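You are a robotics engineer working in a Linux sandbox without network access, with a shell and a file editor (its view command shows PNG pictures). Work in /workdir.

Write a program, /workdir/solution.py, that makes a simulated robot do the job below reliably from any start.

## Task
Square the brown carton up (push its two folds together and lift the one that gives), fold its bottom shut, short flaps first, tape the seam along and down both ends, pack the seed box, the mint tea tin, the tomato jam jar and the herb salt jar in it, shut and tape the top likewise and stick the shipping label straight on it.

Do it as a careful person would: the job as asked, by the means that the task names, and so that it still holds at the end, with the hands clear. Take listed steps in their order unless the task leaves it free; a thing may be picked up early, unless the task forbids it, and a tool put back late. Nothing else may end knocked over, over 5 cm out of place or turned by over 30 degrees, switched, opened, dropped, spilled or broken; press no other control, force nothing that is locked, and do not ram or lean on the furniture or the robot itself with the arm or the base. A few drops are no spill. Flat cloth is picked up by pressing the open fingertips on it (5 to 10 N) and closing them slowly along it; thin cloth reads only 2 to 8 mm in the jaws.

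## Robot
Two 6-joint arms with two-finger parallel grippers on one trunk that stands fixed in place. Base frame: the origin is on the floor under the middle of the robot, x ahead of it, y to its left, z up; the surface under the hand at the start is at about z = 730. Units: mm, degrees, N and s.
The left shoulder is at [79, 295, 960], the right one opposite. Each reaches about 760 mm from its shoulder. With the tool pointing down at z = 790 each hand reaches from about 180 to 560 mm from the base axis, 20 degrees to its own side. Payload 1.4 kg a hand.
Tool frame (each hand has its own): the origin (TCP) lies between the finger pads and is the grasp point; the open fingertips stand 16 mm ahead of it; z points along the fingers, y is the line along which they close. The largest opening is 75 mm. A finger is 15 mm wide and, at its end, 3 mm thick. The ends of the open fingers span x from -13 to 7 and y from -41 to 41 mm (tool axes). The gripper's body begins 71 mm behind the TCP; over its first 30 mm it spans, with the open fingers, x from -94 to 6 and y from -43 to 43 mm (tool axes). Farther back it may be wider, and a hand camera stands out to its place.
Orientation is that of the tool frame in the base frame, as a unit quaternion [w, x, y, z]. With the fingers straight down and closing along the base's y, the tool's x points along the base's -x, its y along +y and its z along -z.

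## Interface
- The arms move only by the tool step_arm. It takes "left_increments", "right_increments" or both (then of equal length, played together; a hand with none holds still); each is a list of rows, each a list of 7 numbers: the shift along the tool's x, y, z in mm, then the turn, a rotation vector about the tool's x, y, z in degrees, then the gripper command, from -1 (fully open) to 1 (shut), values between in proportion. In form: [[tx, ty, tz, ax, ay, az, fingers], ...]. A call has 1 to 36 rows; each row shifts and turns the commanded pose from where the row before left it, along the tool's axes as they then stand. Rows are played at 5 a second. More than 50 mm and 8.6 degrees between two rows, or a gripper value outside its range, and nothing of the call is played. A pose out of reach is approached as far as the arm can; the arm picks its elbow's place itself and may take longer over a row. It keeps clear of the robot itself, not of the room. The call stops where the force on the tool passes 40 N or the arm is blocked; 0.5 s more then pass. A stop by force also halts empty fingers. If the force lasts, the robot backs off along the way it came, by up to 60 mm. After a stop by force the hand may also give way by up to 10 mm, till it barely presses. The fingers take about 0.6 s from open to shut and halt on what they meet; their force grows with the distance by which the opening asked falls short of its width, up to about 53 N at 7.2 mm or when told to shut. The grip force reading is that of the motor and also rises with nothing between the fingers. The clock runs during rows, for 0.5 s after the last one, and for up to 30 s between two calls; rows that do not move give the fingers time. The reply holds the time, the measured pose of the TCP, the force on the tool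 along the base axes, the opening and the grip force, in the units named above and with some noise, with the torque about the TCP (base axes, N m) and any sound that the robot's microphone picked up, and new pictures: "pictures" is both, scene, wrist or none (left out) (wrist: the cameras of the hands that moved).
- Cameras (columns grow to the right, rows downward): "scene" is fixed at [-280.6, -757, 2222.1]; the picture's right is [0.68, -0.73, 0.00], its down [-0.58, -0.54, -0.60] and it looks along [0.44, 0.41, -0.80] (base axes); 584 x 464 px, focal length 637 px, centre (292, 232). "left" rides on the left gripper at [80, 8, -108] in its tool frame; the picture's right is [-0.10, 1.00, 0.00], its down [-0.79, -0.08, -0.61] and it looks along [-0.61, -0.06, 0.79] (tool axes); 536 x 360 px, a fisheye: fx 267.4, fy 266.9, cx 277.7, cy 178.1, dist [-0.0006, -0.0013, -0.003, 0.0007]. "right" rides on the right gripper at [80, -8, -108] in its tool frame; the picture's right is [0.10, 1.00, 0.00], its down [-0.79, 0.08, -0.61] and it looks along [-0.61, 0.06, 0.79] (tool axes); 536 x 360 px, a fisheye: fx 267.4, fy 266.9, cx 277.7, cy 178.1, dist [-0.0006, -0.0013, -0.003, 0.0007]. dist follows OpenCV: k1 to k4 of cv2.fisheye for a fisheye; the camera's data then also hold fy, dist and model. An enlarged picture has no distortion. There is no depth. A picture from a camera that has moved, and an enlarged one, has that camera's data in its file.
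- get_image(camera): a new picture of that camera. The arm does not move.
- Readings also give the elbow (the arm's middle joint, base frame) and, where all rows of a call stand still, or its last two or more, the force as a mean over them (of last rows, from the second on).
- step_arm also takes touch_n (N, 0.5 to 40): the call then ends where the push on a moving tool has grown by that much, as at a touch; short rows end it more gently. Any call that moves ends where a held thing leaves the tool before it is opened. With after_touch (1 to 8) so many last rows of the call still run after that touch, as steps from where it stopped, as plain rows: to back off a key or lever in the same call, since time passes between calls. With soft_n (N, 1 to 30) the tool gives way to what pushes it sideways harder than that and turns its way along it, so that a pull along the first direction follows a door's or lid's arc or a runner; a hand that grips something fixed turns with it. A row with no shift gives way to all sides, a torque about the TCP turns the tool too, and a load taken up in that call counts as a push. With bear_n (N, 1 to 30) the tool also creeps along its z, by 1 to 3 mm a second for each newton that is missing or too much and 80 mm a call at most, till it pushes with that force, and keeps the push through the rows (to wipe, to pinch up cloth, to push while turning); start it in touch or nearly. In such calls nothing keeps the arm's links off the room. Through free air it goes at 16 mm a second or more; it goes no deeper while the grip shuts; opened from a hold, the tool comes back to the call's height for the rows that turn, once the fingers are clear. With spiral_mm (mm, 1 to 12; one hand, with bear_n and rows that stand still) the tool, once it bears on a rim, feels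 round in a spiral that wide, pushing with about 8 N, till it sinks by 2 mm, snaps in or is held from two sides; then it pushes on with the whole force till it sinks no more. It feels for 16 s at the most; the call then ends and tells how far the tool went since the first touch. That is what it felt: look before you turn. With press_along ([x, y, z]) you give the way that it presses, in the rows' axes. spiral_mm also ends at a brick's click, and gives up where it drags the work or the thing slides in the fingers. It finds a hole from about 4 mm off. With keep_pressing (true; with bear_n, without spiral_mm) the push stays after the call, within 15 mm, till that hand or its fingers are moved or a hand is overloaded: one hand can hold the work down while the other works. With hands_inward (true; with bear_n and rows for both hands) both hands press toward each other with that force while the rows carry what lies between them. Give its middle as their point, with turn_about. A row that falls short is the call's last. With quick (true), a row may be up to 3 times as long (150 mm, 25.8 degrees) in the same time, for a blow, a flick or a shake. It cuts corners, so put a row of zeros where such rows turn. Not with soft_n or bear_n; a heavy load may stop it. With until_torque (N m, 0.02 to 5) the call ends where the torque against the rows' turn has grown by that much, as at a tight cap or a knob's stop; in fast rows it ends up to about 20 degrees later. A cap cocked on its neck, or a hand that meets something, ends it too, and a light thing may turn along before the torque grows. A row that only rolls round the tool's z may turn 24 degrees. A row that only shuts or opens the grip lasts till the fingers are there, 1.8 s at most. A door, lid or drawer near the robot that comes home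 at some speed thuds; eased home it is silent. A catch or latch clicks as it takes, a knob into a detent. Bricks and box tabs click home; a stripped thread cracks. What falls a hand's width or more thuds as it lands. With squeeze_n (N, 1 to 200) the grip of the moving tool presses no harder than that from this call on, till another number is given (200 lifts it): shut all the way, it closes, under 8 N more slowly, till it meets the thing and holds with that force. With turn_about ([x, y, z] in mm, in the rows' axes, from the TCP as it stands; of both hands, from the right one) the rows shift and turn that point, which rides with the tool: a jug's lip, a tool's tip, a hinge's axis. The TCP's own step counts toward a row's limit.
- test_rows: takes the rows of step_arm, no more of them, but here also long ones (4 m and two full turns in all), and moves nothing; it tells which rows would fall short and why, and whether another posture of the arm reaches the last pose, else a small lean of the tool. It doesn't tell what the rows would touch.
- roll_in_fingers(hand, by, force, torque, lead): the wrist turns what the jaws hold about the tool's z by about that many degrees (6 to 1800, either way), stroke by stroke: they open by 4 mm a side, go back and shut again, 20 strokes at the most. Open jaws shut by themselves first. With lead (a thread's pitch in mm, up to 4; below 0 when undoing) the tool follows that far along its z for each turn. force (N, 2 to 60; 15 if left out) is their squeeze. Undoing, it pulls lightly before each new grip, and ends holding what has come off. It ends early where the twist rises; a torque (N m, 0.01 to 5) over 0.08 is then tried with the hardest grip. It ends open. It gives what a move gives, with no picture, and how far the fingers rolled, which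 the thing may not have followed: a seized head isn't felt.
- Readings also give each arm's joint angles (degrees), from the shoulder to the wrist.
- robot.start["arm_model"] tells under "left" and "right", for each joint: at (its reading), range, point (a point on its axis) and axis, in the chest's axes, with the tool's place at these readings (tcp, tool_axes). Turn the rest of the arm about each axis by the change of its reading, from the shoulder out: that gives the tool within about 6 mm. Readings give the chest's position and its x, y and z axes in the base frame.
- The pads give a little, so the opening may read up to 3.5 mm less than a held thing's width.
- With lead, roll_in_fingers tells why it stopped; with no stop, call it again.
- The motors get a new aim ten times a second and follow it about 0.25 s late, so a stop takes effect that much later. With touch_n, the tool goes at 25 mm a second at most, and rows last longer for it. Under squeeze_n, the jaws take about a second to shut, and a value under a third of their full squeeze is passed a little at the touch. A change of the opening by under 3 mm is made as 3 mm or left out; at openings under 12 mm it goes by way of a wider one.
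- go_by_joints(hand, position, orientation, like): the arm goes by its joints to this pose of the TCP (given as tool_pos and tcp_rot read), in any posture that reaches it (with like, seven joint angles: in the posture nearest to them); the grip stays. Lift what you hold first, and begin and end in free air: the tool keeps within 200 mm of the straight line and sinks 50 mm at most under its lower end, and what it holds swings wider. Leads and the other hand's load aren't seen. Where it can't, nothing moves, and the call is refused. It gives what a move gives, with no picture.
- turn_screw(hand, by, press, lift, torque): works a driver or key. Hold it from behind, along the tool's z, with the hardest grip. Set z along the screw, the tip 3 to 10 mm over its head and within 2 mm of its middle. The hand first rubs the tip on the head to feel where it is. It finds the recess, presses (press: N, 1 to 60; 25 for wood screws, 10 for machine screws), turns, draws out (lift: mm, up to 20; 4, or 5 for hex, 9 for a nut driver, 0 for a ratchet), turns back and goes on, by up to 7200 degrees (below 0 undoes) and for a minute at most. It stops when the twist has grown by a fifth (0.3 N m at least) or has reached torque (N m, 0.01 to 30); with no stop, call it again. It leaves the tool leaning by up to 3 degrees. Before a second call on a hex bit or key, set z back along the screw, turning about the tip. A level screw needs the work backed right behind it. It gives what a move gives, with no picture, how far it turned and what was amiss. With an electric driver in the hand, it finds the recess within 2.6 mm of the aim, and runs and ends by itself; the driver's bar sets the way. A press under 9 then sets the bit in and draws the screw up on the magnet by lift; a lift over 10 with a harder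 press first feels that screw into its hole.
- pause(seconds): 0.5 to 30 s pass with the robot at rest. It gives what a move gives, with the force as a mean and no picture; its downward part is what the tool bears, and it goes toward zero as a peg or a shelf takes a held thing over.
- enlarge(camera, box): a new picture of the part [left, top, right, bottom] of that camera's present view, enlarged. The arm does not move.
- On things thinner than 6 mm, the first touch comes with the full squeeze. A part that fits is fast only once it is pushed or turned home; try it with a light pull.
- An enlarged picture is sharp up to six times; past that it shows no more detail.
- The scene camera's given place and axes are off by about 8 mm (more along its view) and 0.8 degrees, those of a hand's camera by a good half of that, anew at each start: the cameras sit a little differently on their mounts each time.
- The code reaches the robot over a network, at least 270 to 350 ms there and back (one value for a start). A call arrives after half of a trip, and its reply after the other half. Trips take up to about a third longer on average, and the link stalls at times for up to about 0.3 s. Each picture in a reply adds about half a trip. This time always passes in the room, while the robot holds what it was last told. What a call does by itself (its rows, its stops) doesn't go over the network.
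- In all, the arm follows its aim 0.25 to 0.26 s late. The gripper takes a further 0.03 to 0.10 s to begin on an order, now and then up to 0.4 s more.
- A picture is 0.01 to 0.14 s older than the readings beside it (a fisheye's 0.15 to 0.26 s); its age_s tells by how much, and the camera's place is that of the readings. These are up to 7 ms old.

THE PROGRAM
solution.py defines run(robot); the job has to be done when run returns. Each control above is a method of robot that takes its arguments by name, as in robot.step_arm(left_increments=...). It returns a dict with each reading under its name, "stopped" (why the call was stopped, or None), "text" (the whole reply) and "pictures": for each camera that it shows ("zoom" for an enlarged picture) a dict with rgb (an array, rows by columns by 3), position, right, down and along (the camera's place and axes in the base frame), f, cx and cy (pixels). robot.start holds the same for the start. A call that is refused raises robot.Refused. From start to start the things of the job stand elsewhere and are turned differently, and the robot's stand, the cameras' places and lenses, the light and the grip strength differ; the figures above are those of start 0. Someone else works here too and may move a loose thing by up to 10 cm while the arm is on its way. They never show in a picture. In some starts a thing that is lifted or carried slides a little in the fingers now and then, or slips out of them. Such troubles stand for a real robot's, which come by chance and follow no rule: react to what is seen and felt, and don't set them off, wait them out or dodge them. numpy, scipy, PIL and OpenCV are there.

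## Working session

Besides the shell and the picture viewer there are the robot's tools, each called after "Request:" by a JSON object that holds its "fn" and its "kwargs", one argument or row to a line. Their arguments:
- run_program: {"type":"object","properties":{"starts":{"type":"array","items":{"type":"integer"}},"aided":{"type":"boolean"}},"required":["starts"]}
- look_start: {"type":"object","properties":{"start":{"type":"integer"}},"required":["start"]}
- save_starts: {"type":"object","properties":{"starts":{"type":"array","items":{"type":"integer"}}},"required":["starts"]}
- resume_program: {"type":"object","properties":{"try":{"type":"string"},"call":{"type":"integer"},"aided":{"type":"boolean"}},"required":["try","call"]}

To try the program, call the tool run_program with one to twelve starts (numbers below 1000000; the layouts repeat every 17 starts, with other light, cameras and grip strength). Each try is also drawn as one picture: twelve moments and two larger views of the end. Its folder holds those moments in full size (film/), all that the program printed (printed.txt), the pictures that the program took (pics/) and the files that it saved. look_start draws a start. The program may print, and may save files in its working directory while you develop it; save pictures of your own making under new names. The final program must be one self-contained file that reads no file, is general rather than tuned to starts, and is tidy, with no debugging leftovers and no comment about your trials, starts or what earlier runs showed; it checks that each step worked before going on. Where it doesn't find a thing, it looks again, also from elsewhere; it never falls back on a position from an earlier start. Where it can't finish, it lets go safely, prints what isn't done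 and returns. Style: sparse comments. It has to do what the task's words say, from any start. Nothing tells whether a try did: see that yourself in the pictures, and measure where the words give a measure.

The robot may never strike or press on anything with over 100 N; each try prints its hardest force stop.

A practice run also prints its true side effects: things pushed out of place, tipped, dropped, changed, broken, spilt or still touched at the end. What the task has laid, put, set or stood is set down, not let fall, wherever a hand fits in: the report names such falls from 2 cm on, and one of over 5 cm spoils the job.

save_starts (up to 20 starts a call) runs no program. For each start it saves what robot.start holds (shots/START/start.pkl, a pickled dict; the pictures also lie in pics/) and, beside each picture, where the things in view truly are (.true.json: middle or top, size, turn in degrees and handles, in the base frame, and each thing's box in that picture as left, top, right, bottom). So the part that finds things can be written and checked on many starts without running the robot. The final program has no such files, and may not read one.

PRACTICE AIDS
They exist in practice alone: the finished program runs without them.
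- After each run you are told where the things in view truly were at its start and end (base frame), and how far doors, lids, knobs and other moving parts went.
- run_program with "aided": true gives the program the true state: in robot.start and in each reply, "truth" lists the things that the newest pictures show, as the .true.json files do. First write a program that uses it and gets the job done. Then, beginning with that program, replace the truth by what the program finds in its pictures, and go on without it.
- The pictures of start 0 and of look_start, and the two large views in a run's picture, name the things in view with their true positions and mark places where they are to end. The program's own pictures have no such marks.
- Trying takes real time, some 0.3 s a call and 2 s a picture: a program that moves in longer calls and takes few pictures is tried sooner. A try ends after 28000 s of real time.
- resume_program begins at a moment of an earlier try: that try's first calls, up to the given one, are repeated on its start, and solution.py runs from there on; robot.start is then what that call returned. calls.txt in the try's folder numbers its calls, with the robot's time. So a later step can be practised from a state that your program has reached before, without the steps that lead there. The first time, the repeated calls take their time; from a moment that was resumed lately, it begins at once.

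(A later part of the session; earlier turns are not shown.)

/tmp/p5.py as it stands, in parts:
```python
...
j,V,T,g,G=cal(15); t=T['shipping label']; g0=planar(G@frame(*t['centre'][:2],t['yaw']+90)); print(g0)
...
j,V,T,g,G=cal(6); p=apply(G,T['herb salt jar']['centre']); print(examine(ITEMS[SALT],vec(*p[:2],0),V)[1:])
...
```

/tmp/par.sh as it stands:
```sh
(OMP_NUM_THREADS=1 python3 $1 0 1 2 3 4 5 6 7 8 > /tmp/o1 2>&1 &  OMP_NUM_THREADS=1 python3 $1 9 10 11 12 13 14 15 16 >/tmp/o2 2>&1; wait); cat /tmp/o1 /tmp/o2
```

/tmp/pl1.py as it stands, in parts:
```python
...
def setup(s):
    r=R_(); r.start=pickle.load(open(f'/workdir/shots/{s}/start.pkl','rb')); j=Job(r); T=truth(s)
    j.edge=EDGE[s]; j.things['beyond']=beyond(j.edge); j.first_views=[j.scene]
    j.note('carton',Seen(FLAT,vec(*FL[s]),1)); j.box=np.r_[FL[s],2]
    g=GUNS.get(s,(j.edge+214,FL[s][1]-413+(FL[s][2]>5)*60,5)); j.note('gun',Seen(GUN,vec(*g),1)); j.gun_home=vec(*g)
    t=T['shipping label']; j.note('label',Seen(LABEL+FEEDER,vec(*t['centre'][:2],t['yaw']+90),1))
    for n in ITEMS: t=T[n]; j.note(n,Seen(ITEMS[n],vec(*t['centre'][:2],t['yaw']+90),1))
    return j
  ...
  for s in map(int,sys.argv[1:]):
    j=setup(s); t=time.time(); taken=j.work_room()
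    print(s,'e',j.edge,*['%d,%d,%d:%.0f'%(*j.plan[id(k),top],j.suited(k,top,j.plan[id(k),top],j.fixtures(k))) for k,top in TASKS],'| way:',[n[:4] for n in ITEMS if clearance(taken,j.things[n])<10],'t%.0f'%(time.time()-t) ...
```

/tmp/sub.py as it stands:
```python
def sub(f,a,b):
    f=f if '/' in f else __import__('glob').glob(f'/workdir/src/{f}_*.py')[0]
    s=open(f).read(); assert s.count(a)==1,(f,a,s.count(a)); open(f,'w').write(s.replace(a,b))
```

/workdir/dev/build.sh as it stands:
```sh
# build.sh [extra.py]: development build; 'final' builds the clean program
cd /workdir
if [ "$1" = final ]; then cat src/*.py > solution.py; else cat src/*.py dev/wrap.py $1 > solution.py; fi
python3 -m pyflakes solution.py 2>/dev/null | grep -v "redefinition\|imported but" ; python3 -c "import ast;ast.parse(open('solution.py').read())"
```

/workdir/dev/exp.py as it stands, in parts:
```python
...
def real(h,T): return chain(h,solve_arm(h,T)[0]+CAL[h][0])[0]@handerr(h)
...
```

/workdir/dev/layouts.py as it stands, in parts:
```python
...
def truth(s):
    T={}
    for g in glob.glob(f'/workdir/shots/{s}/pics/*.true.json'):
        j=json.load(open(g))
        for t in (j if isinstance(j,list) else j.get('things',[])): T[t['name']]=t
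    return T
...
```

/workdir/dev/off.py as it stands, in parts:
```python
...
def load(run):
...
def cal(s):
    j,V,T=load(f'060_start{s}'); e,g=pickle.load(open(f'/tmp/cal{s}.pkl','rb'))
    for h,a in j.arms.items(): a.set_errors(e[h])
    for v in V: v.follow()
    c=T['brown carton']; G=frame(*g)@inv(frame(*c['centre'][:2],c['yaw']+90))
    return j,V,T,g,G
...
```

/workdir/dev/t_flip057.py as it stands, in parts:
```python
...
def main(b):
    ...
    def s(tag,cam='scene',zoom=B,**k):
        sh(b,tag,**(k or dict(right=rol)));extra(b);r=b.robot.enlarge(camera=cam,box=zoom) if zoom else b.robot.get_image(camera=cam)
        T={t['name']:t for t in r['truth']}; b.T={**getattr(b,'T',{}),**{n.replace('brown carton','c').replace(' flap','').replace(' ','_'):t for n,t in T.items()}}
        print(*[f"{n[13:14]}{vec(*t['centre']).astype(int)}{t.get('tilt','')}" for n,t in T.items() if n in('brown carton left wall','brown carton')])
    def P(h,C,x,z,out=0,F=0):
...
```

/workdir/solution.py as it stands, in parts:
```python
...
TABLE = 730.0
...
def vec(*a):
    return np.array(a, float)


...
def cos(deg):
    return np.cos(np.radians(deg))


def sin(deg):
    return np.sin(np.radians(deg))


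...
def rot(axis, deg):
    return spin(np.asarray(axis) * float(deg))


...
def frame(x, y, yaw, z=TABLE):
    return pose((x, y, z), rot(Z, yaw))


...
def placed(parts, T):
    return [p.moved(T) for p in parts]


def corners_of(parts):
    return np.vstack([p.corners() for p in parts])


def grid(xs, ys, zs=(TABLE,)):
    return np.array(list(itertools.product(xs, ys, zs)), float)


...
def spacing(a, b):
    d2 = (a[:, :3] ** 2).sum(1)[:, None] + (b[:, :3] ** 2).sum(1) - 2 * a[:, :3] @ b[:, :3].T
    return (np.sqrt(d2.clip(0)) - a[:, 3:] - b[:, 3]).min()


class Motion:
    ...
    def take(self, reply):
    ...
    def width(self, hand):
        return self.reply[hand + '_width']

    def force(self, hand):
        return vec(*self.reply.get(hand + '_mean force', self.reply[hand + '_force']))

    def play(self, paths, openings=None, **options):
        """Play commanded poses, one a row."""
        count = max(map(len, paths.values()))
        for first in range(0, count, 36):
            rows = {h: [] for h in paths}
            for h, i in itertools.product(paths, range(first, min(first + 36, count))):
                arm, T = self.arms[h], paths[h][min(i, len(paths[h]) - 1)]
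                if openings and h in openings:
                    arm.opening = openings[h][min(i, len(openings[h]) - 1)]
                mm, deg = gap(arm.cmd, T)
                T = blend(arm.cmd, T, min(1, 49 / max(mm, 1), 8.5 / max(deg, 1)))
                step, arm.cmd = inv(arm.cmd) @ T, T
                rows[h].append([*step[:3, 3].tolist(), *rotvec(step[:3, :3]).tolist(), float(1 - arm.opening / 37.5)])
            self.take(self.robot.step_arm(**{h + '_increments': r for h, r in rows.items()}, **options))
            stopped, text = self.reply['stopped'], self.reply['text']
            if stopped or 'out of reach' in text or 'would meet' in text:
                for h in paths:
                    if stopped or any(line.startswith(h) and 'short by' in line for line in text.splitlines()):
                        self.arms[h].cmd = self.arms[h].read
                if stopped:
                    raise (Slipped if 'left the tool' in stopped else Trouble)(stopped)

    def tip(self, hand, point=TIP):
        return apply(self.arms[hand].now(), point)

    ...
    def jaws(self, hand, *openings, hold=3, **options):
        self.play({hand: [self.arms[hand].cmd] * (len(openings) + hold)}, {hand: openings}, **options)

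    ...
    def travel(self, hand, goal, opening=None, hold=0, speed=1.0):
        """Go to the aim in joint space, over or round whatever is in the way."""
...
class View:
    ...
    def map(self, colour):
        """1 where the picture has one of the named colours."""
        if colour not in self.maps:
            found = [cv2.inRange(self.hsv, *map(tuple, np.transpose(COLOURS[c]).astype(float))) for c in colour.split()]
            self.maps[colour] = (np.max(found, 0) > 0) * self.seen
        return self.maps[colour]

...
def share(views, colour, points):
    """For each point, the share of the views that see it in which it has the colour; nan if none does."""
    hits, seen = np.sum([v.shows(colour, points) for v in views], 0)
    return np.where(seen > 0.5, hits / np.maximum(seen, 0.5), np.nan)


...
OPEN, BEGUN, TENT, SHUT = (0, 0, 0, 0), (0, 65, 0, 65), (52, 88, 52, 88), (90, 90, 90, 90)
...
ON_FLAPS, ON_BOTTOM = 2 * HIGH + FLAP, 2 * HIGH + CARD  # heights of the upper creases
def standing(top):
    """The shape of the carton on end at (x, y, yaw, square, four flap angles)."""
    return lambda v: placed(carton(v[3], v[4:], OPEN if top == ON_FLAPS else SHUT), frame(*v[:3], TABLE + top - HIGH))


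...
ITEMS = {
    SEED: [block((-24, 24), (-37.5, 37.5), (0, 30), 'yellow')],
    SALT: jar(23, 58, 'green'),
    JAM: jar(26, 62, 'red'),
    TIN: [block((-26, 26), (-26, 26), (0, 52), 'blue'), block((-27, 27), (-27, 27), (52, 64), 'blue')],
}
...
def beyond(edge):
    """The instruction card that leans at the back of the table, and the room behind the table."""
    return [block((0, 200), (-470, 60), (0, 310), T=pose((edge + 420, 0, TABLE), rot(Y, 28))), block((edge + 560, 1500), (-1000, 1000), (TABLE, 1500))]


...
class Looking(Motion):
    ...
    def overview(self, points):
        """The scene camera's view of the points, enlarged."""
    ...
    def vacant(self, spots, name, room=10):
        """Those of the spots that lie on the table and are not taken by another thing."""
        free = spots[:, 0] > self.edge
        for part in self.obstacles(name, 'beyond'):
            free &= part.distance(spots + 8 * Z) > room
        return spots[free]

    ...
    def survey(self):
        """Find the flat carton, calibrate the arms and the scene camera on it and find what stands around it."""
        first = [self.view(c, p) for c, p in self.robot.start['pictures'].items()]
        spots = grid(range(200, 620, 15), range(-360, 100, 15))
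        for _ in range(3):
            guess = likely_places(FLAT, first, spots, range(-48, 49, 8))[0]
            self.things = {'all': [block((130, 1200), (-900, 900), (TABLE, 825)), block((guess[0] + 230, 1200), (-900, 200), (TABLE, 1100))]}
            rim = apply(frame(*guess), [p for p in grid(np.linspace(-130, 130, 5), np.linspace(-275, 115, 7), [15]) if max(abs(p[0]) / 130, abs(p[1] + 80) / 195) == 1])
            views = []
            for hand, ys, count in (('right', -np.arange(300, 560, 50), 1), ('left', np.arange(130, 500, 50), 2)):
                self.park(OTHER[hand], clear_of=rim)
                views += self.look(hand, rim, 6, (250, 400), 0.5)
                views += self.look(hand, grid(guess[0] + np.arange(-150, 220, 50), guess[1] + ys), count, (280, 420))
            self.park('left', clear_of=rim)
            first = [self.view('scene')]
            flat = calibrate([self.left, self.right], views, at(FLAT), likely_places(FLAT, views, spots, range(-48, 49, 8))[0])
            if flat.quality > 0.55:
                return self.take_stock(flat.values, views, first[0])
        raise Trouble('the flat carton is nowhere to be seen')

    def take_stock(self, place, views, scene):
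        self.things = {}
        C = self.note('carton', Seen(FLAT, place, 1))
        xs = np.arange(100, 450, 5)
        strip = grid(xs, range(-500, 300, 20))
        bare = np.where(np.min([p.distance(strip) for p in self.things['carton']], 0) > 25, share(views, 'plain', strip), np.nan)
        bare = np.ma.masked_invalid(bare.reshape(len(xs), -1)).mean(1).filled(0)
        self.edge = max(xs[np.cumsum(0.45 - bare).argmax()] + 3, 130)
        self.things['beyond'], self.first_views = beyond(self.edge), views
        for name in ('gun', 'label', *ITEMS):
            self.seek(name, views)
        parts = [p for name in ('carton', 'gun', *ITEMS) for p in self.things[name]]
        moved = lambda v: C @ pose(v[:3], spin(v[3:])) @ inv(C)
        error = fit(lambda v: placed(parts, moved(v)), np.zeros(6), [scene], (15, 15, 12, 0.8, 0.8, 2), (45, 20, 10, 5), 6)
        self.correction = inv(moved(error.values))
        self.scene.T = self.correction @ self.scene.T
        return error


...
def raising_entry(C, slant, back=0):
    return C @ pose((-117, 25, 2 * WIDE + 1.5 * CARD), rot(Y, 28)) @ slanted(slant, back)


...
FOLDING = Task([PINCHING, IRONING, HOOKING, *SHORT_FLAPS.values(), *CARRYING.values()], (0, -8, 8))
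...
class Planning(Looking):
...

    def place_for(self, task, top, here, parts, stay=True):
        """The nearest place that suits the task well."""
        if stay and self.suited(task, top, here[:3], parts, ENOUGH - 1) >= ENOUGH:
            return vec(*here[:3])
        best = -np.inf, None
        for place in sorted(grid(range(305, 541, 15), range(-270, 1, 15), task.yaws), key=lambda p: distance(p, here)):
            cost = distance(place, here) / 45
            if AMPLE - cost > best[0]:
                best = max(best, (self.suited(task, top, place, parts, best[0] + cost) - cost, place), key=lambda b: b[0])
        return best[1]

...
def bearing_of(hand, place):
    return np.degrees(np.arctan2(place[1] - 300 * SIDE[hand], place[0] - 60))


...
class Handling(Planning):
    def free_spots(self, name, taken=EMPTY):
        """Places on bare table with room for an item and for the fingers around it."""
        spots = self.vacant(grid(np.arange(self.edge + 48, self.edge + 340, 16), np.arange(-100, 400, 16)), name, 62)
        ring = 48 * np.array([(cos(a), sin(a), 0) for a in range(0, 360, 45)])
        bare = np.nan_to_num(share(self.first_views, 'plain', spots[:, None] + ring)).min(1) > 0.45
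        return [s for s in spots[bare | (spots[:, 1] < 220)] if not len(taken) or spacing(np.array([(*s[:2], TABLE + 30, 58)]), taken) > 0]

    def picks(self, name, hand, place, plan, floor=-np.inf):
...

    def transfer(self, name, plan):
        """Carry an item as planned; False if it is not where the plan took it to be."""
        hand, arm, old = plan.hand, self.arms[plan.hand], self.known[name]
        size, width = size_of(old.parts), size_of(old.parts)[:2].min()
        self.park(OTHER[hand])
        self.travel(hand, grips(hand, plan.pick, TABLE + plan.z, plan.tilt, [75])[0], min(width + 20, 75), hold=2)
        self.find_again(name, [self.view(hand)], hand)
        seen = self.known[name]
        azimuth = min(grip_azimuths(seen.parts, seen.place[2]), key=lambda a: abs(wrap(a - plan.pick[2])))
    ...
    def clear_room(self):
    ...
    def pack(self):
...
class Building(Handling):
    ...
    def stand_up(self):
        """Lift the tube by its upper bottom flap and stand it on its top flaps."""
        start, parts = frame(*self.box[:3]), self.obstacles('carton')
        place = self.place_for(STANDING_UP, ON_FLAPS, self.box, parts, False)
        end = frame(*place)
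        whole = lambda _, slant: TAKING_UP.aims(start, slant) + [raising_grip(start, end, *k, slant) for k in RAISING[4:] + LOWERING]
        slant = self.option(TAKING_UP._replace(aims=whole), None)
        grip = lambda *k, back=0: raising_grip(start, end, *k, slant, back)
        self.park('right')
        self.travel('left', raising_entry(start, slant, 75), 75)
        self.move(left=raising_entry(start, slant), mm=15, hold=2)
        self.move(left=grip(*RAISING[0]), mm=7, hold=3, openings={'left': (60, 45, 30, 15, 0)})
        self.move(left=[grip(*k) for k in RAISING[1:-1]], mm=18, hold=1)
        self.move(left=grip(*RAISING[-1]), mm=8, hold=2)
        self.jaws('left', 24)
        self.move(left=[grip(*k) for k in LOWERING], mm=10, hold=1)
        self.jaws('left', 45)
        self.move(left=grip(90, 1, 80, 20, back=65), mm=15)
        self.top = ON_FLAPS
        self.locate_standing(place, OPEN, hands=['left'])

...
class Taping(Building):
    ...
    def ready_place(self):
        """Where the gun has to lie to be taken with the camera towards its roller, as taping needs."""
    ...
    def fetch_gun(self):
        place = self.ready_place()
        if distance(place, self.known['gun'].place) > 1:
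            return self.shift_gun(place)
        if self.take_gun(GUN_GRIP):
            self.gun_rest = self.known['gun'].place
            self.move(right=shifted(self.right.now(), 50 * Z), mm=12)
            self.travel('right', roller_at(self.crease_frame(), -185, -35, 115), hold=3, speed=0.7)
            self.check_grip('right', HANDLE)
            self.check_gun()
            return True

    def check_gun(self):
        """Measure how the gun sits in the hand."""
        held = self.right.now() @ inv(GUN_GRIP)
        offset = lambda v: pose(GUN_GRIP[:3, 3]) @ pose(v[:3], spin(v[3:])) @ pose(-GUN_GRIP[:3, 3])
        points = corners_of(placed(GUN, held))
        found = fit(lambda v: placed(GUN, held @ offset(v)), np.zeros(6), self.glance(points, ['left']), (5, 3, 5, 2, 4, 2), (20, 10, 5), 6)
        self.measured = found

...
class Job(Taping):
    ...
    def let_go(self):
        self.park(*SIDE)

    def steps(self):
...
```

```bash
cd /workdir; cat > /tmp/e.py <<'E'
exec(open('/tmp/sub.py').read())
sub('e','''        self.things['beyond'], self.first_views = beyond(self.edge), views
''','''        self.things['beyond'] = beyond(self.edge)
        spots = grid(self.edge + np.arange(48, 340, 16), np.arange(-100, 400, 16))
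        ring = 48 * np.array([(cos(a), sin(a), 0) for a in range(0, 360, 45)])
        self.ground = spots[(np.nan_to_num(share(views, 'plain', spots[:, None] + ring)).min(1) > 0.45) | (spots[:, 1] < 220)]
''')
sub('h','''        spots = self.vacant(grid(np.arange(self.edge + 48, self.edge + 340, 16), np.arange(-100, 400, 16)), name, 62)
        ring = 48 * np.array([(cos(a), sin(a), 0) for a in range(0, 360, 45)])
        bare = np.nan_to_num(share(self.first_views, 'plain', spots[:, None] + ring)).min(1) > 0.45
        return [s for s in spots[bare | (spots[:, 1] < 220)] if not len(taken) or spacing(np.array([(*s[:2], TABLE + 30, 58)]), taken) > 0]
''','''        return [s for s in self.vacant(self.ground, name, 62) if not len(taken) or spacing(np.array([(*s[:2], TABLE + 30, 58)]), taken) > 0]
''')
sub('i','''        self.travel('left', raising_entry(start, slant, 75), 75)
''','''        self.travel('left', raising_entry(start, slant, 75), 75)
        self.jaws('left', 75, hold=0, squeeze_n=200)
''')
sub('/tmp/pl1.py',"j.first_views=[j.scene]","j.ground=grid(j.edge + np.arange(48, 340, 16), np.arange(-100, 290, 16))")
E
python3 /tmp/e.py
cat > dev/wrap.py <<'E'

# ---- development wrapper
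import pickle, time, sys, copy, traceback, io, glob
np.set_printoptions(precision=1, suppress=True, linewidth=200)
DBG = None
def dbg(*a):
    global DBG
    DBG = DBG or open('dbg.txt', 'w')
    print(*a, file=DBG, flush=True)
def I(v): return '(' + ','.join('%.0f' % x for x in np.ravel(v)) + ')'
class Log:
    def __init__(s, robot):
        s.r, s.start, s.Refused, s.L, s.truth, s.clock = robot, robot.start, robot.Refused, [], {}, 0
        s.note(robot.start)
    def note(s, r):
        s.clock = r.get('clock', s.clock)
        for t in r.get('truth', []): s.truth[t['name']] = {**t, 'n': len(s.L)}
    def __getattr__(s, n):
        def f(**k):
            r = getattr(s.r, n)(**k); s.L.append((n, k, r)); s.note(r); return r
        return f
class Pk(pickle.Pickler):
    def persistent_id(s, o):
        if isinstance(o, Part): return ('Part', o.outline, o.z0, o.z1, o.colour, o.T)
        if isinstance(o, Seen): return ('Seen', *o)
class Un(pickle.Unpickler):
    def persistent_load(s, p): return globals()[p[0]](*p[1:])
def state_of(j):
    d = {k: v for k, v in j.__dict__.items() if k not in ('robot', 'arms', 'left', 'right', 'blank', 'scene', 'reply', 'plan', 'measured', 'log') and not callable(v)}
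    d['_arms'] = {h: dict(a.__dict__) for h, a in j.arms.items()}; d['_clock'] = j.reply['clock']; d['_scene'] = j.scene.T
    b = io.BytesIO(); Pk(b).dump(d); return b.getvalue()
def restore(j, b):
    d = Un(io.BytesIO(b)).load()
    for h, a in d.pop('_arms').items(): j.arms[h].__dict__.update(a)
    j.scene.T = d.pop('_scene'); j.__dict__.update(d)
def carton_truth(T):
    try:
        f, b, l = (T['brown carton' + n] for n in ('', ' back wall', ' left wall'))
        return I((vec(*f['centre']) + b['centre']) / 2) + ' front' + I(f['centre']) + ' yaw%.0f sq%.0f ' % (f['yaw'] + 90, l['now']) + I([t['now'] for n, t in sorted(T.items()) if 'flap' in n])
    except Exception as e: return repr(e)
def instrument(j, g, shots=()):
    def where():
        return '<'.join(f'{f.name}:{f.lineno}' for f in traceback.extract_stack()[::-1] if f.filename.endswith('solution.py') and f.name not in ('play', 'move', 'both', 'where', 'wrapped', 'jaws', 'run', 'develop', '<lambda>', 'after_play', 'steps'))[:60]
    def hook(name, after):
        f = getattr(j, name)
        def wrapped(*a, **k):
            try: r = f(*a, **k)
            except Trouble as t:
                if name == 'play': dbg('!!', t); after_play(None, a, k)
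                raise
            after(r, a, k); return r
        setattr(j, name, wrapped)
    def after_play(r, a, k):
        w = where(); t = j.reply['text']; extra = ' '.join(l[:90] for l in t.splitlines() if 'heard' in l or 'short by' in l)
        dbg(f'  {len(g.L)} t{g.clock:.0f} {w}', *[f'{h[0].upper()}{I(j.tip(h))} f{I(j.force(h))} w{j.width(h):.0f}' for h in a[0]], extra)
        if any(w.startswith(s + ':') for s in shots) and 'carton' in j.things:
            j.overview(corners_of(j.things['carton'])); dbg('      pic', len(g.L), carton_truth(g.truth))
    def after_note(r, a, k):
        t = g.truth.get({'gun': 'red tape gun', 'label': 'shipping label', 'carton': 'brown carton'}.get(a[0], a[0]))
        dbg('NOTE', a[0], I(a[1].place), '%.2f' % a[1].score, t and f"true {I(t['centre'])} {t['yaw'] + 90:.0f}")
    hook('play', after_play); hook('note', after_note)
    hook('locate', lambda r, a, k: dbg('BOX', I(r), 'true', carton_truth(g.truth)))
    hook('place_for', lambda r, a, k: dbg('place_for', I(r)) if 'work_room' not in where() else 0)
    hook('option', lambda r, a, k: dbg('option', a[0].hand, r))
    hook('take_stock', lambda r, a, k: dbg('STOCK edge', j.edge, r))
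    hook('transfer', lambda r, a, k: dbg('TRANSFER', r, a[0], a[1].hand, 'ease%.1f' % a[1].ease, a[1].tilt, I(a[1].pick), I(a[1].put)))
    if hasattr(j, 'check_gun'): hook('check_gun', lambda r, a, k: dbg('GUN', getattr(j, 'measured', r)))
    global fit, calibrate
    fit0, cal0 = fit, calibrate
    def fit(*a, **k):
        r = fit0(*a, **k)
        if 'locate' in where()[:24]: dbg('    fit', I(r.values), 'q%.2f n%d' % (r.quality, r.points), r.doubt, len(a[2]))
        return r
    def calibrate(*a):
        r = cal0(*a); dbg('CAL', r[:3], *[x.errors for x in a[0]]); return r
def develop(robot, FROM=None, stop=None, shots=(), steps=None):
    g = Log(robot); snaps, first, t0 = [], 0, time.time()
    if FROM:
        start0 = pickle.load(open(f'/workdir/runs/{FROM}/start.pkl', 'rb')); real = g.start; g.start = start0; j = Job(g)
        old = pickle.load(open(f'/workdir/runs/{FROM}/snaps.pkl', 'rb'))
        first, _, _, b = min(old, key=lambda s: abs(s[2] - real['clock'])); restore(j, b); j.take(real)
    else:
        j = Job(g); start0 = robot.start
    pickle.dump(start0, open('start.pkl', 'wb'))
    instrument(j, g, shots)
    try:
        for k, (what, step) in list(enumerate(steps(j) if steps else j.steps()))[first:stop]:
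            call = max([i + 1 for i, c in enumerate(g.L) if c[0] == 'step_arm'], default=0)
            snaps.append((k, call, j.reply['clock'], state_of(j))); dbg('=====', k, what, 'call', call)
            print(k, what[:14], f'c{call} t{g.clock:.0f}', end=' | ')
            step()
        snaps.append((k + 1, len(g.L), j.reply['clock'], state_of(j))); print('END')
    except Exception:
        dbg(traceback.format_exc()); print(traceback.format_exc()[-420:])
    try:
        j.let_go()
    finally:
        pickle.dump(snaps, open('snaps.pkl', 'wb')); pickle.dump((g.start, g.L), open('log.pkl', 'wb')); print(f't{g.clock:.0f} real {time.time() - t0:.0f}')
E
cat > /tmp/t.py <<'E'
def run(robot): develop(robot, stop=4)
E
sh dev/build.sh /tmp/t.py
cat > /tmp/pl3.py <<'E'
__name__='x'
exec(open('/tmp/pl1.py').read())
I=lambda v:'('+','.join('%.0f'%x for x in v)+')' if v is not None else '-'
for s in map(int,sys.argv[1:]):
    j=setup(s); t=time.time(); print('==',s,{n[:4]:I(j.known[n].place[:2]) for n in ITEMS})
    def transfer(name,plan):
        print('  ',name[:4],plan.hand,'e%.1f'%plan.ease,plan.tilt,I(plan.pick),I(plan.put),plan.level>TABLE)
        seen=j.known[name]; j.known[name]=seen._replace(place=vec(*plan.put[:2],seen.place[2]+plan.put[2]-plan.pick[2])); j.things[name]=placed(seen.parts,frame(*j.known[name].place,plan.level)); return True
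    def draw_near(name):
        seen=j.known[name]; print('   draw',name); j.note(name,seen._replace(place=seen.place+rot(Z,bearing_of('left',seen.place))@(-80*X)))
    j.transfer,j.draw_near=transfer,draw_near
    try:
        j.clear_room(); j.top=ON_BOTTOM; j.box=np.r_[j.plan[id(FOLDING),ON_BOTTOM],90,OPEN]; j.things['carton']=standing(ON_BOTTOM)(j.box); print('  pack',I(j.box[:3])); j.pack()
    except Exception as e: import traceback; print(traceback.format_exc()[-300:])
    print('  ready',I(j.known['gun'].place),I(j.ready_place()),'t%.0f'%(time.time()-t),flush=True)
E
(sh /tmp/par.sh /tmp/pl3.py > /tmp/pl3.out 2>&1 &)
```

```text
(no output)
```

Request:
{"fn": "run_program", "kwargs": {
  "starts": [4,7,15],
  "aided": true
}}

```text
start 4: the program ran to its end; ended at 418 s after 134 calls; force stops 0; side effects: none; picture: runs/061_start4/film.png
truly, at the start (base frame, mm): brown carton middle [410.0, -137.0, 732.0], turned -90.0 degrees; seed box middle [415.0, 60.0, 745.0], turned -82.0 degrees; brown carton inside top [365.0, -137.0, 813.0], turned -90.0 degrees; mint tea tin middle [280.0, 249.0, 762.0], turned 134.0 degrees; tomato jam jar middle [281.0, 71.0, 761.0], turned -89.0 degrees; herb salt jar middle [371.0, 170.0, 759.0], turned 123.0 degrees; shipping label middle [545.0, 128.0, 805.0], turned -90.0 degrees; brown carton left bottom flap middle [323.0, -102.0, 738.0], turned to 0.0 degrees (shut 90.0, open 0.0); brown carton front bottom flap middle [319.0, -137.0, 732.0], turned to 0.0 degrees (shut 90.0, open 0.0); brown carton left wall middle [410.0, -102.0, 738.0], turned to 2.0 degrees (shut 90.0, open 0.0); brown carton back bottom flap middle [319.0, -297.0, 741.0], turned to 0.0 degrees (shut 90.0, open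 0.0); brown carton left top flap middle [497.0, -102.0, 738.0], turned to 0.0 degrees (shut 90.0, open 0.0); brown carton back wall middle [410.0, -297.0, 741.0], turned to 178.0 degrees (shut 90.0, open 0.0); brown carton front top flap middle [501.0, -137.0, 732.0], turned to 0.0 degrees (shut 90.0, open 0.0); brown carton right bottom flap middle [323.0, -332.0, 735.0], turned to -0.0 degrees (shut 90.0, open 0.0); brown carton right wall middle [410.0, -332.0, 735.0], turned to 2.0 degrees (shut 90.0, open 0.0)
truly, at the end (base frame, mm): brown carton middle [472.0, -245.0, 861.0], turned -33.0 degrees; seed box middle [498.0, 308.0, 745.0], turned -49.0 degrees; mint tea tin middle [280.0, 249.0, 762.0], turned 134.0 degrees; tomato jam jar middle [281.0, 71.0, 761.0], turned -89.0 degrees; herb salt jar middle [371.0, 170.0, 759.0], turned 123.0 degrees; shipping label middle [545.0, 128.0, 805.0], turned -90.0 degrees; brown carton front bottom flap middle [472.0, -244.0, 953.0], turned to 1.4 degrees (shut 90.0, open 0.0); brown carton left bottom flap middle [439.0, -132.0, 949.0], turned to 1.3 degrees (shut 90.0, open 0.0); brown carton left wall middle [438.0, -131.0, 861.0], turned to 70.1 degrees (shut 90.0, open 0.0); wooden tray middle [430.0, 546.0, 747.0], turned -90.0 degrees; brown carton front top flap middle [471.0, -245.0, 770.0], turned to -0.8 degrees (shut 90.0, open 0.0); brown carton right bottom flap middle [634.0, -257.0, 949.0], turned to 1.1 degrees (shut 90.0, open 0.0); brown carton left top flap middle [438.0, -131.0, 774.0], turned to 0.0 degrees (shut 90.0, open 0.0); brown carton back bottom flap middle [603.0, -141.0, 953.0], turned to -5.2 degrees (shut 90.0, open 0.0); red tape gun middle [444.0, -550.0, 759.0], turned 5.0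 degrees; brown carton right wall middle [634.0, -258.0, 861.0], turned to 70.1 degrees (shut 90.0, open 0.0)
truly, parts that move: brown carton left bottom flap turns from 90 (shut) to 0 (open) degrees: 0 at the start, 0 to 3.2 on the way, 1.3 at the end; brown carton front bottom flap turns from 90 (shut) to 0 (open) degrees: 0 at the start, 0 to 2.5 on the way, 1.4 at the end; brown carton left wall turns from 90 (shut) to 0 (open) degrees: 2 at the start, 2 to 135 on the way, 70.1 at the end; brown carton back bottom flap turns from 90 (shut) to 0 (open) degrees: 0 at the start, -20.3 to 0 on the way, -5.2 at the end; brown carton left top flap turns from 90 (shut) to 0 (open) degrees: 0 at the start, 0 to 0 on the way, 0 at the end; brown carton back wall turns from 90 (shut) to 0 (open) degrees: 178 at the start, 45 to 178 on the way, 109.9 at the end; brown carton front top flap turns from 90 (shut) to 0 (open) degrees: 0 at the start, -0.8 to 1.6 on the way, -0.8 at the end; brown carton right bottom flap turns from 90 (shut) to 0 (open) degrees: -0 at the start, -0 to 1.1 on the way, 1.1 at the end
0 find the thing c0 t0 | 1 square the car c49 t157 | 2 stand it botto c84 t272 | 3 fold the botto c100 t320 | END
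t418 real 822

start 7: the program ran to its end; ended at 371 s after 116 calls; force stops 0; side effects: none; picture: runs/061_start7/film.png
truly, at the start (base frame, mm): brown carton middle [407.0, -204.0, 732.0], turned -77.0 degrees; seed box middle [447.0, 42.0, 745.0], turned 57.0 degrees; brown carton inside top [364.0, -214.0, 813.0], turned -77.0 degrees; mint tea tin middle [447.0, 166.0, 762.0], turned -138.0 degrees; tomato jam jar middle [321.0, 18.0, 761.0], turned 130.0 degrees; herb salt jar middle [357.0, 138.0, 759.0], turned -34.0 degrees; shipping label middle [596.0, 52.0, 805.0], turned -82.0 degrees; brown carton left wall middle [400.0, -170.0, 738.0], turned to 2.0 degrees (shut 90.0, open 0.0); brown carton left bottom flap middle [314.0, -190.0, 738.0], turned to 0.0 degrees (shut 90.0, open 0.0); brown carton front bottom flap middle [318.0, -225.0, 732.0], turned to 0.0 degrees (shut 90.0, open 0.0); brown carton left top flap middle [485.0, -150.0, 738.0], turned to 0.0 degrees (shut 90.0, open 0.0); brown carton front top flap middle [496.0, -184.0, 732.0], turned to 0.0 degrees (shut 90.0, open 0.0); wooden tray middle [430.0, 496.0, 747.0], turned -90.0 degrees; brown carton back wall middle [443.0, -360.0, 741.0], turned to 178.0 degrees (shut 90.0, open 0.0); brown carton back bottom flap middle [354.0, -381.0, 741.0], turned to 0.0 degrees (shut 90.0, open 0.0); brown carton back top flap middle [532.0, -339.0, 741.0], turned to 0.0 degrees (shut 90.0, open 0.0)
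truly, at the end (base frame, mm): brown carton middle [407.0, -204.0, 732.0], turned -77.0 degrees; seed box middle [447.0, 42.0, 745.0], turned 57.0 degrees; brown carton inside top [364.0, -214.0, 813.0], turned -77.0 degrees; mint tea tin middle [447.0, 166.0, 762.0], turned -138.0 degrees; tomato jam jar middle [321.0, 18.0, 761.0], turned 130.0 degrees; herb salt jar middle [357.0, 138.0, 759.0], turned -34.0 degrees; shipping label middle [596.0, 52.0, 805.0], turned -82.0 degrees; brown carton back bottom flap middle [354.0, -381.0, 741.0], turned to 0.0 degrees (shut 90.0, open 0.0); brown carton right bottom flap middle [366.0, -414.0, 735.0], turned to -0.0 degrees (shut 90.0, open 0.0); brown carton front bottom flap middle [318.0, -225.0, 732.0], turned to 0.0 degrees (shut 90.0, open 0.0); brown carton back wall middle [443.0, -360.0, 741.0], turned to 178.0 degrees (shut 90.0, open 0.0); brown carton left bottom flap middle [314.0, -190.0, 738.0], turned to 0.0 degrees (shut 90.0, open 0.0); wooden tray middle [430.0, 496.0, 747.0], turned -90.0 degrees; brown carton left wall middle [400.0, -170.0, 738.0], turned to 2.0 degrees (shut 90.0, open 0.0); brown carton back top flap middle [532.0, -339.0, 741.0], turned to 0.0 degrees (shut 90.0, open 0.0); brown carton front top flap middle [496.0, -184.0, 732.0], turned to 0.0 degrees (shut 90.0, open 0.0)
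truly, parts that move: brown carton left wall turns from 90 (shut) to 0 (open) degrees: 2 at the start, 2 to 2 on the way, 2 at the end; brown carton left bottom flap turns from 90 (shut) to 0 (open) degrees: 0 at the start, 0 to 0 on the way, 0 at the end; brown carton front bottom flap turns from 90 (shut) to 0 (open) degrees: 0 at the start, 0 to 0 on the way, 0 at the end; brown carton left top flap turns from 90 (shut) to 0 (open) degrees: 0 at the start, 0 to 0 on the way, 0 at the end; brown carton front top flap turns from 90 (shut) to 0 (open) degrees: 0 at the start, 0 to 0 on the way, 0 at the end; brown carton back wall turns from 90 (shut) to 0 (open) degrees: 178 at the start, 178 to 178 on the way, 178 at the end; brown carton back bottom flap turns from 90 (shut) to 0 (open) degrees: 0 at the start, 0 to 0 on the way, 0 at the end; brown carton back top flap turns from 90 (shut) to 0 (open) degrees: 0 at the start, 0 to 0 on the way, 0 at the end
0 find the thing c0 t0 | last):
  File "solution.py", line 1953, in develop
    step()
    ~~~~^^
  File "solution.py", line 1804, in get_ready
    self.clear_room()
    ~~~~~~~~~~~~~~~^^
  File "solution.py", line 1432, in clear_room
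    self.bring(name, choose)
    ~~~~~~~~~~^^^^^^^^^^^^^^
  File "solution.py", line 1414, in bring
    raise Trouble(f'the {name} could not be moved')
<run_path>.Trouble: the tomato jam jar could not be moved

t370 real 706

start 15: the program ran to its end; ended at 507 s after 157 calls; force stops 0; side effects: none; picture: runs/061_start15/film.png
truly, at the start (base frame, mm): brown carton middle [397.0, -143.0, 732.0], turned -57.0 degrees; seed box middle [391.0, 76.0, 745.0], turned 82.0 degrees; brown carton inside top [360.0, -168.0, 813.0], turned -57.0 degrees; mint tea tin middle [397.0, 258.0, 762.0], turned 37.0 degrees; tomato jam jar middle [311.0, 126.0, 761.0], turned -21.0 degrees; herb salt jar middle [379.0, 349.0, 759.0], turned 39.0 degrees; shipping label middle [582.0, 162.0, 805.0], turned -95.0 degrees; brown carton left bottom flap middle [305.0, -161.0, 738.0], turned to 0.0 degrees (shut 90.0, open 0.0); brown carton left wall middle [378.0, -114.0, 738.0], turned to 2.0 degrees (shut 90.0, open 0.0); brown carton front bottom flap middle [320.0, -193.0, 732.0], turned to 0.0 degrees (shut 90.0, open 0.0); brown carton left top flap middle [451.0, -66.0, 738.0], turned to 0.0 degrees (shut 90.0, open 0.0); brown carton front top flap middle [474.0, -94.0, 732.0], turned to 0.0 degrees (shut 90.0, open 0.0); brown carton back bottom flap middle [407.0, -327.0, 741.0], turned to 0.0 degrees (shut 90.0, open 0.0); brown carton back wall middle [484.0, -278.0, 741.0], turned to 178.0 degrees (shut 90.0, open 0.0); brown carton right bottom flap middle [430.0, -355.0, 735.0], turned to -0.0 degrees (shut 90.0, open 0.0); brown carton back top flap middle [561.0, -228.0, 741.0], turned to 0.0 degrees (shut 90.0, open 0.0)
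truly, at the end (base frame, mm): brown carton middle [396.0, -24.0, 732.0], turned -96.0 degrees; seed box middle [437.0, 170.0, 745.0], turned 110.0 degrees; brown carton inside top [351.0, -19.0, 813.0], turned -96.0 degrees; mint tea tin middle [397.0, 258.0, 762.0], turned 37.0 degrees; tomato jam jar middle [311.0, 126.0, 761.0], turned -21.0 degrees; herb salt jar middle [379.0, 349.0, 759.0], turned 39.0 degrees; shipping label middle [582.0, 162.0, 805.0], turned -95.0 degrees; brown carton right bottom flap middle [289.0, -209.0, 735.0], turned to 0.0 degrees (shut 90.0, open 0.0); brown carton right wall middle [376.0, -218.0, 735.0], turned to 2.0 degrees (shut 90.0, open 0.0); brown carton back bottom flap middle [289.0, -173.0, 741.0], turned to 0.0 degrees (shut 90.0, open 0.0); brown carton back wall middle [379.0, -183.0, 741.0], turned to 178.0 degrees (shut 90.0, open 0.0); brown carton right top flap middle [463.0, -227.0, 735.0], turned to 0.0 degrees (shut 90.0, open 0.0); brown carton back top flap middle [470.0, -192.0, 741.0], turned to 0.0 degrees (shut 90.0, open 0.0); red tape gun middle [505.0, -469.0, 759.0], turned -4.0 degrees; wooden tray middle [430.0, 596.0, 747.0], turned -90.0 degrees; brown carton left bottom flap middle [312.0, 20.0, 738.0], turned to 0.0 degrees (shut 90.0, open 0.0)
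truly, parts that move: brown carton left bottom flap turns from 90 (shut) to 0 (open) degrees: 0 at the start, 0 to 0 on the way, 0 at the end; brown carton left wall turns from 90 (shut) to 0 (open) degrees: 2 at the start, 2 to 2.1 on the way, 2 at the end; brown carton front bottom flap turns from 90 (shut) to 0 (open) degrees: 0 at the start, 0 to 0.1 on the way, 0.1 at the end; brown carton left top flap turns from 90 (shut) to 0 (open) degrees: 0 at the start, 0 to 0 on the way, 0 at the end; brown carton front top flap turns from 90 (shut) to 0 (open) degrees: 0 at the start, 0 to 0.1 on the way, 0 at the end; brown carton back bottom flap turns from 90 (shut) to 0 (open) degrees: 0 at the start, 0 to 0 on the way, 0 at the end; brown carton back wall turns from 90 (shut) to 0 (open) degrees: 178 at the start, 177.9 to 178 on the way, 178 at the end; brown carton right bottom flap turns from 90 (shut) to 0 (open) degrees: -0 at the start, -0 to 0.1 on the way, 0 at the end
0 find the thing c0 t0 | 1 square the car c57 t181 | Traceback (most recent call last):
  File "solution.py", line 1953, in develop
    step()
    ~~~~^^
  File "solution.py", line 1519, in square_up
    raise Trouble('the carton does not stay square')
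<run_path>.Trouble: the carton does not stay square

t506 real 963
```

```bash
cd /workdir; grep -v "travel:" runs/061_start4/dbg.txt | cut -c1-190
```

```text
===== 0 find the things and make room call 0
CAL (array([ 408.7, -140.1,   -1. ]), np.float64(0.9816873773708306), np.int64(1501)) [-1.1 -0.2 -1.5 -1.5 -1.5 -0.1  1.1  1.8  0.6 -2.9  0.9  2.   3.2  1.1 -1.3  0.1  0.6  0.1] [ 1.1  0.2 -
NOTE carton (409,-140,-1) 1.00 true (410,-137,732) 0
NOTE gun (438,-549,3) 0.51 true (444,-550,759) 95
NOTE label (545,121,-0) 0.83 true (545,128,805) 0
NOTE seed box (417,55,187) 0.77 true (415,60,745) 8
NOTE herb salt jar (375,165,-61) 0.85 true (371,170,759) 213
NOTE tomato jam jar (284,68,21) 0.63 true (281,71,761) 1
NOTE mint tea tin (286,249,47) 0.83 true (280,249,762) 224
STOCK edge 228 Fit(values=array([-7.2, -1.5,  2.8, -0.7, -0.2,  1.5]), quality=np.float64(0.8609625668449198), points=np.int64(483), doubt=array([1. , 2.2, 2.5, 0.3, 0.4, 0.2]))
NOTE seed box (415,54,187) 0.71 true (415,60,745) 8
  42 t140 transfer:1345<bring:1410<clear_room:1432<get_ready:1804 L(416,54,736) f(-0,0,1) w68 
  43 t143 transfer:1346<bring:1410<clear_room:1432<get_ready:1804 L(416,54,736) f(-2,2,2) w47 
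  44 t145 transfer:1351<bring:1410<clear_room:1432<get_ready:1804 L(417,53,804) f(0,-0,-2) w47 
  46 t151 transfer:1354<bring:1410<clear_room:1432<get_ready:1804 L(501,299,756) f(-0,0,1) w47 
  47 t153 transfer:1355<bring:1410<clear_room:1432<get_ready:1804 L(501,299,737) f(-0,-0,1) w47 
  48 t155 transfer:1362<bring:1410<clear_room:1432<get_ready:1804 L(501,299,736) f(-3,0,1) w54 
  49 t157 transfer:1366<bring:1410<clear_room:1432<get_ready:1804 L(502,299,805) f(1,-1,-1) w54 
TRANSFER True seed box left ease6.5 0 (417,55,277) (500,300,-50)
===== 1 square the carton up call 49
place_for (409,-140,-1)
  52 t165 open_up:1493<square_up:1512 L(416,-11,739) f(-0,0,1) w0 R(404,-423,737) f(0,0,1) w0 
  53 t167 open_up:1494<square_up:1512 L(416,-12,733) f(-1,-0,1) w0 R(403,-423,727) f(-1,0,13) w0 
  54 t170 open_up:1495<square_up:1512 L(416,-36,734) f(-2,3,1) w0 
  55 t172 open_up:1496<square_up:1512 L(415,-39,735) f(4,4,-0) w0 R(403,-420,727) f(-2,-5,14) w0 
  56 t175 open_up:1497<square_up:1512 L(412,-39,776) f(3,3,-2) w0 
  57 t179 open_up:1498<square_up:1512 L(409,-46,780) f(3,18,1) w0 R(402,-416,727) f(-3,-17,16) w0 
  58 t185 open_up:1499<square_up:1512 L(412,-29,733) f(-1,7,2) w0 R(409,-382,827) f(2,-8,0) w0 
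  59 t189 open_up:1505<square_up:1512 L(411,-34,768) f(3,9,0) w0 R(408,-410,728) f(-2,-11,8) w0 
  60 t193 open_up:1506<square_up:1512 L(417,-12,802) f(-0,-0,-1) w0 R(407,-429,799) f(1,1,-1) w0 
BOX (412,-145,-1,5) true (412,-222,740) front(412,-142,732) yaw0 sq4 (0,0,0,0,0,0,0,-0)
place_for (412,-145,-1)
  69 t218 open_up:1493<square_up:1512 L(420,-17,739) f(0,0,1) w0 R(410,-429,736) f(0,0,1) w0 
  70 t220 open_up:1494<square_up:1512 L(420,-17,734) f(-1,0,1) w0 R(408,-429,727) f(-1,-0,12) w0 
  71 t223 open_up:1495<square_up:1512 L(420,-42,734) f(-3,3,1) w0 
  72 t225 open_up:1496<square_up:1512 L(419,-45,735) f(4,3,-0) w0 R(408,-426,727) f(-1,-7,16) w0 
  73 t228 open_up:1497<square_up:1512 L(415,-47,777) f(4,3,-2) w0 
  74 t232 open_up:1498<square_up:1512 L(413,-53,782) f(2,22,2) w0 R(406,-420,726) f(-2,-21,14) w0 
  75 t239 open_up:1499<square_up:1512 L(419,-43,736) f(-4,6,-0) w0 R(411,-380,829) f(3,-5,0) w0 
  77 t249 open_up:1501<square_up:1512 L(416,-73,843) f(2,5,-3) w0 R(409,-232,874) f(-0,-7,4) w0 
  78 t256 open_up:1502<square_up:1512 L(421,-37,733) f(-3,2,1) w0 R(409,-337,863) f(-3,0,-0) w0 
  79 t258 open_up:1503<square_up:1512 L(423,7,847) f(-0,-0,-2) w0 R(414,-379,927) f(-3,2,0) w0 
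BOX (410,-159,0,84) true (411,-163,814) front(411,-156,732) yaw1 sq85 (0,0,0,0,0,0,0,-0)
===== 2 stand it bottom up call 84
place_for (410,-165,0)
option left 60
  88 t282 stand_up:1531 L(268,-83,908) f(0,-0,2) w75 
  89 t284 stand_up:1532 L(302,-148,895) f(-1,1,1) w75 
  90 t287 stand_up:1533 L(312,-149,930) f(0,-1,-1) w3 
  91 t292 stand_up:1534 L(436,-152,1039) f(-4,3,-4) w3 
  92 t294 stand_up:1535 L(439,-152,1016) f(-0,-0,1) w3 
  93 t296 stand_up:1536 L(440,-152,1017) f(-0,0,1) w24 
  94 t298 stand_up:1537 L(506,-154,974) f(-5,3,-0) w24 
  95 t301 stand_up:1538 L(507,-155,974) f(-1,1,-0) w45 
  96 t303 stand_up:1539 L(502,-98,1019) f(1,-1,-1) w45 
BOX (419,-163,1,77,3,-0,-5,-6) true (420,-157,861) front(340,-144,861) yaw2 sq78 (-5,0,0,2,0,0,0,-0)
===== 3 fold the bottom shut call 100
option left 25
option right 25
  104 t333 fold_short:1548<fold_shut:1579 L(421,-19,966) f(0,1,1) w0 R(424,-304,965) f(0,-1,2) w0 
  105 t338 fold_short:1549<fold_shut:1579 L(421,-86,880) f(-3,2,0) w0 R(421,-233,884) f(-0,-0,1) w0 
  106 t341 fold_short:1550<fold_shut:1579 L(428,-69,969) f(3,-3,1) w0 R(428,-258,966) f(-3,0,-2) w0 
  107 t342 rise:365<fold_short:1551<fold_shut:1579 L(431,-72,1008) f(-0,-0,-2) w0 R(430,-259,1001) f(1,0,-1) w0 
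BOX (498,-180,53,63,5,64,-3,65) true (500,-176,861) front(428,-213,861) yaw54 sq63 (-5,1,0,-0,1,0,1,-0)
option left 75
  117 t376 fold_long:1561<fold_shut:1580 L(447,-32,975) f(-2,2,0) w18 R(423,-279,990) f(-1,-1,-0) w0 right hand out of reach, approached as far as the arm can: row 1 (row 1: joint 4 at its e
  118 t377 fold_long:1562<fold_shut:1580 L(448,-33,976) f(-2,2,0) w0 
  119 t379 fold_long:1563<fold_shut:1580 L(447,-33,977) f(-3,2,-0) w0 R(423,-269,983) f(-4,0,-1) w0 right hand out of reach, approached as far as the arm can: row 2 (row 2: joint 4 at its en
  120 t382 fold_long:1564<fold_shut:1580 L(424,-65,963) f(-1,2,1) w0 
  121 t383 fold_long:1565<fold_shut:1580 R(421,-264,980) f(-2,-0,-1) w0 right hand out of reach, approached as far as the arm can: row 1 (row 1: joint 4 at its en
  122 t384 fold_long:1566<fold_shut:1580 L(425,-66,964) f(-1,2,1) w0 R(420,-260,978) f(-1,0,-0) w0 right hand out of reach, approached as far as the arm can: row 1 (row 1: joint 4 at its en
  123 t386 fold_long:1567<fold_shut:1580 R(420,-249,967) f(-2,-0,-1) w0 right hand out of reach, approached as far as the arm can: row 3 (row 3: joint 4 at its en
  124 t387 fold_long:1568<fold_shut:1580 L(425,-66,964) f(-1,2,1) w14 
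  125 t389 fold_long:1569<fold_shut:1580 L(382,-49,977) f(1,-3,-1) w14 
  126 t390 fold_long:1570<fold_shut:1580 R(421,-240,957) f(-4,-0,-0) w0 L(382,-44,981) f(0,-2,-0) w44 right hand out of reach, approached as far as the arm can: row 2 (row 2: joint 4 at its 
  127 t393 fold_long:1571<fold_shut:1580 L(422,-135,989) f(-3,3,0) w44 
  128 t396 fold_long:1572<fold_shut:1580 L(422,-132,934) f(-0,-0,1) w44 
  129 t402 fold_long:1574<fold_shut:1580 L(438,-33,821) f(-1,1,1) w44 
  130 t404 fold_long:1575<fold_shut:1580 R(420,-238,956) f(-4,-1,2) w0 L(439,-33,822) f(-1,0,-1) w44 right hand out of reach, approached as far as the arm can: row 1 (row 1: joint 4 at its e
BOX (533,-198,56,73,0,5,-1,0) true (536,-194,861) front(472,-245,861) yaw57 sq70 (-5,1,2,-1,1,0,1,-0)
```

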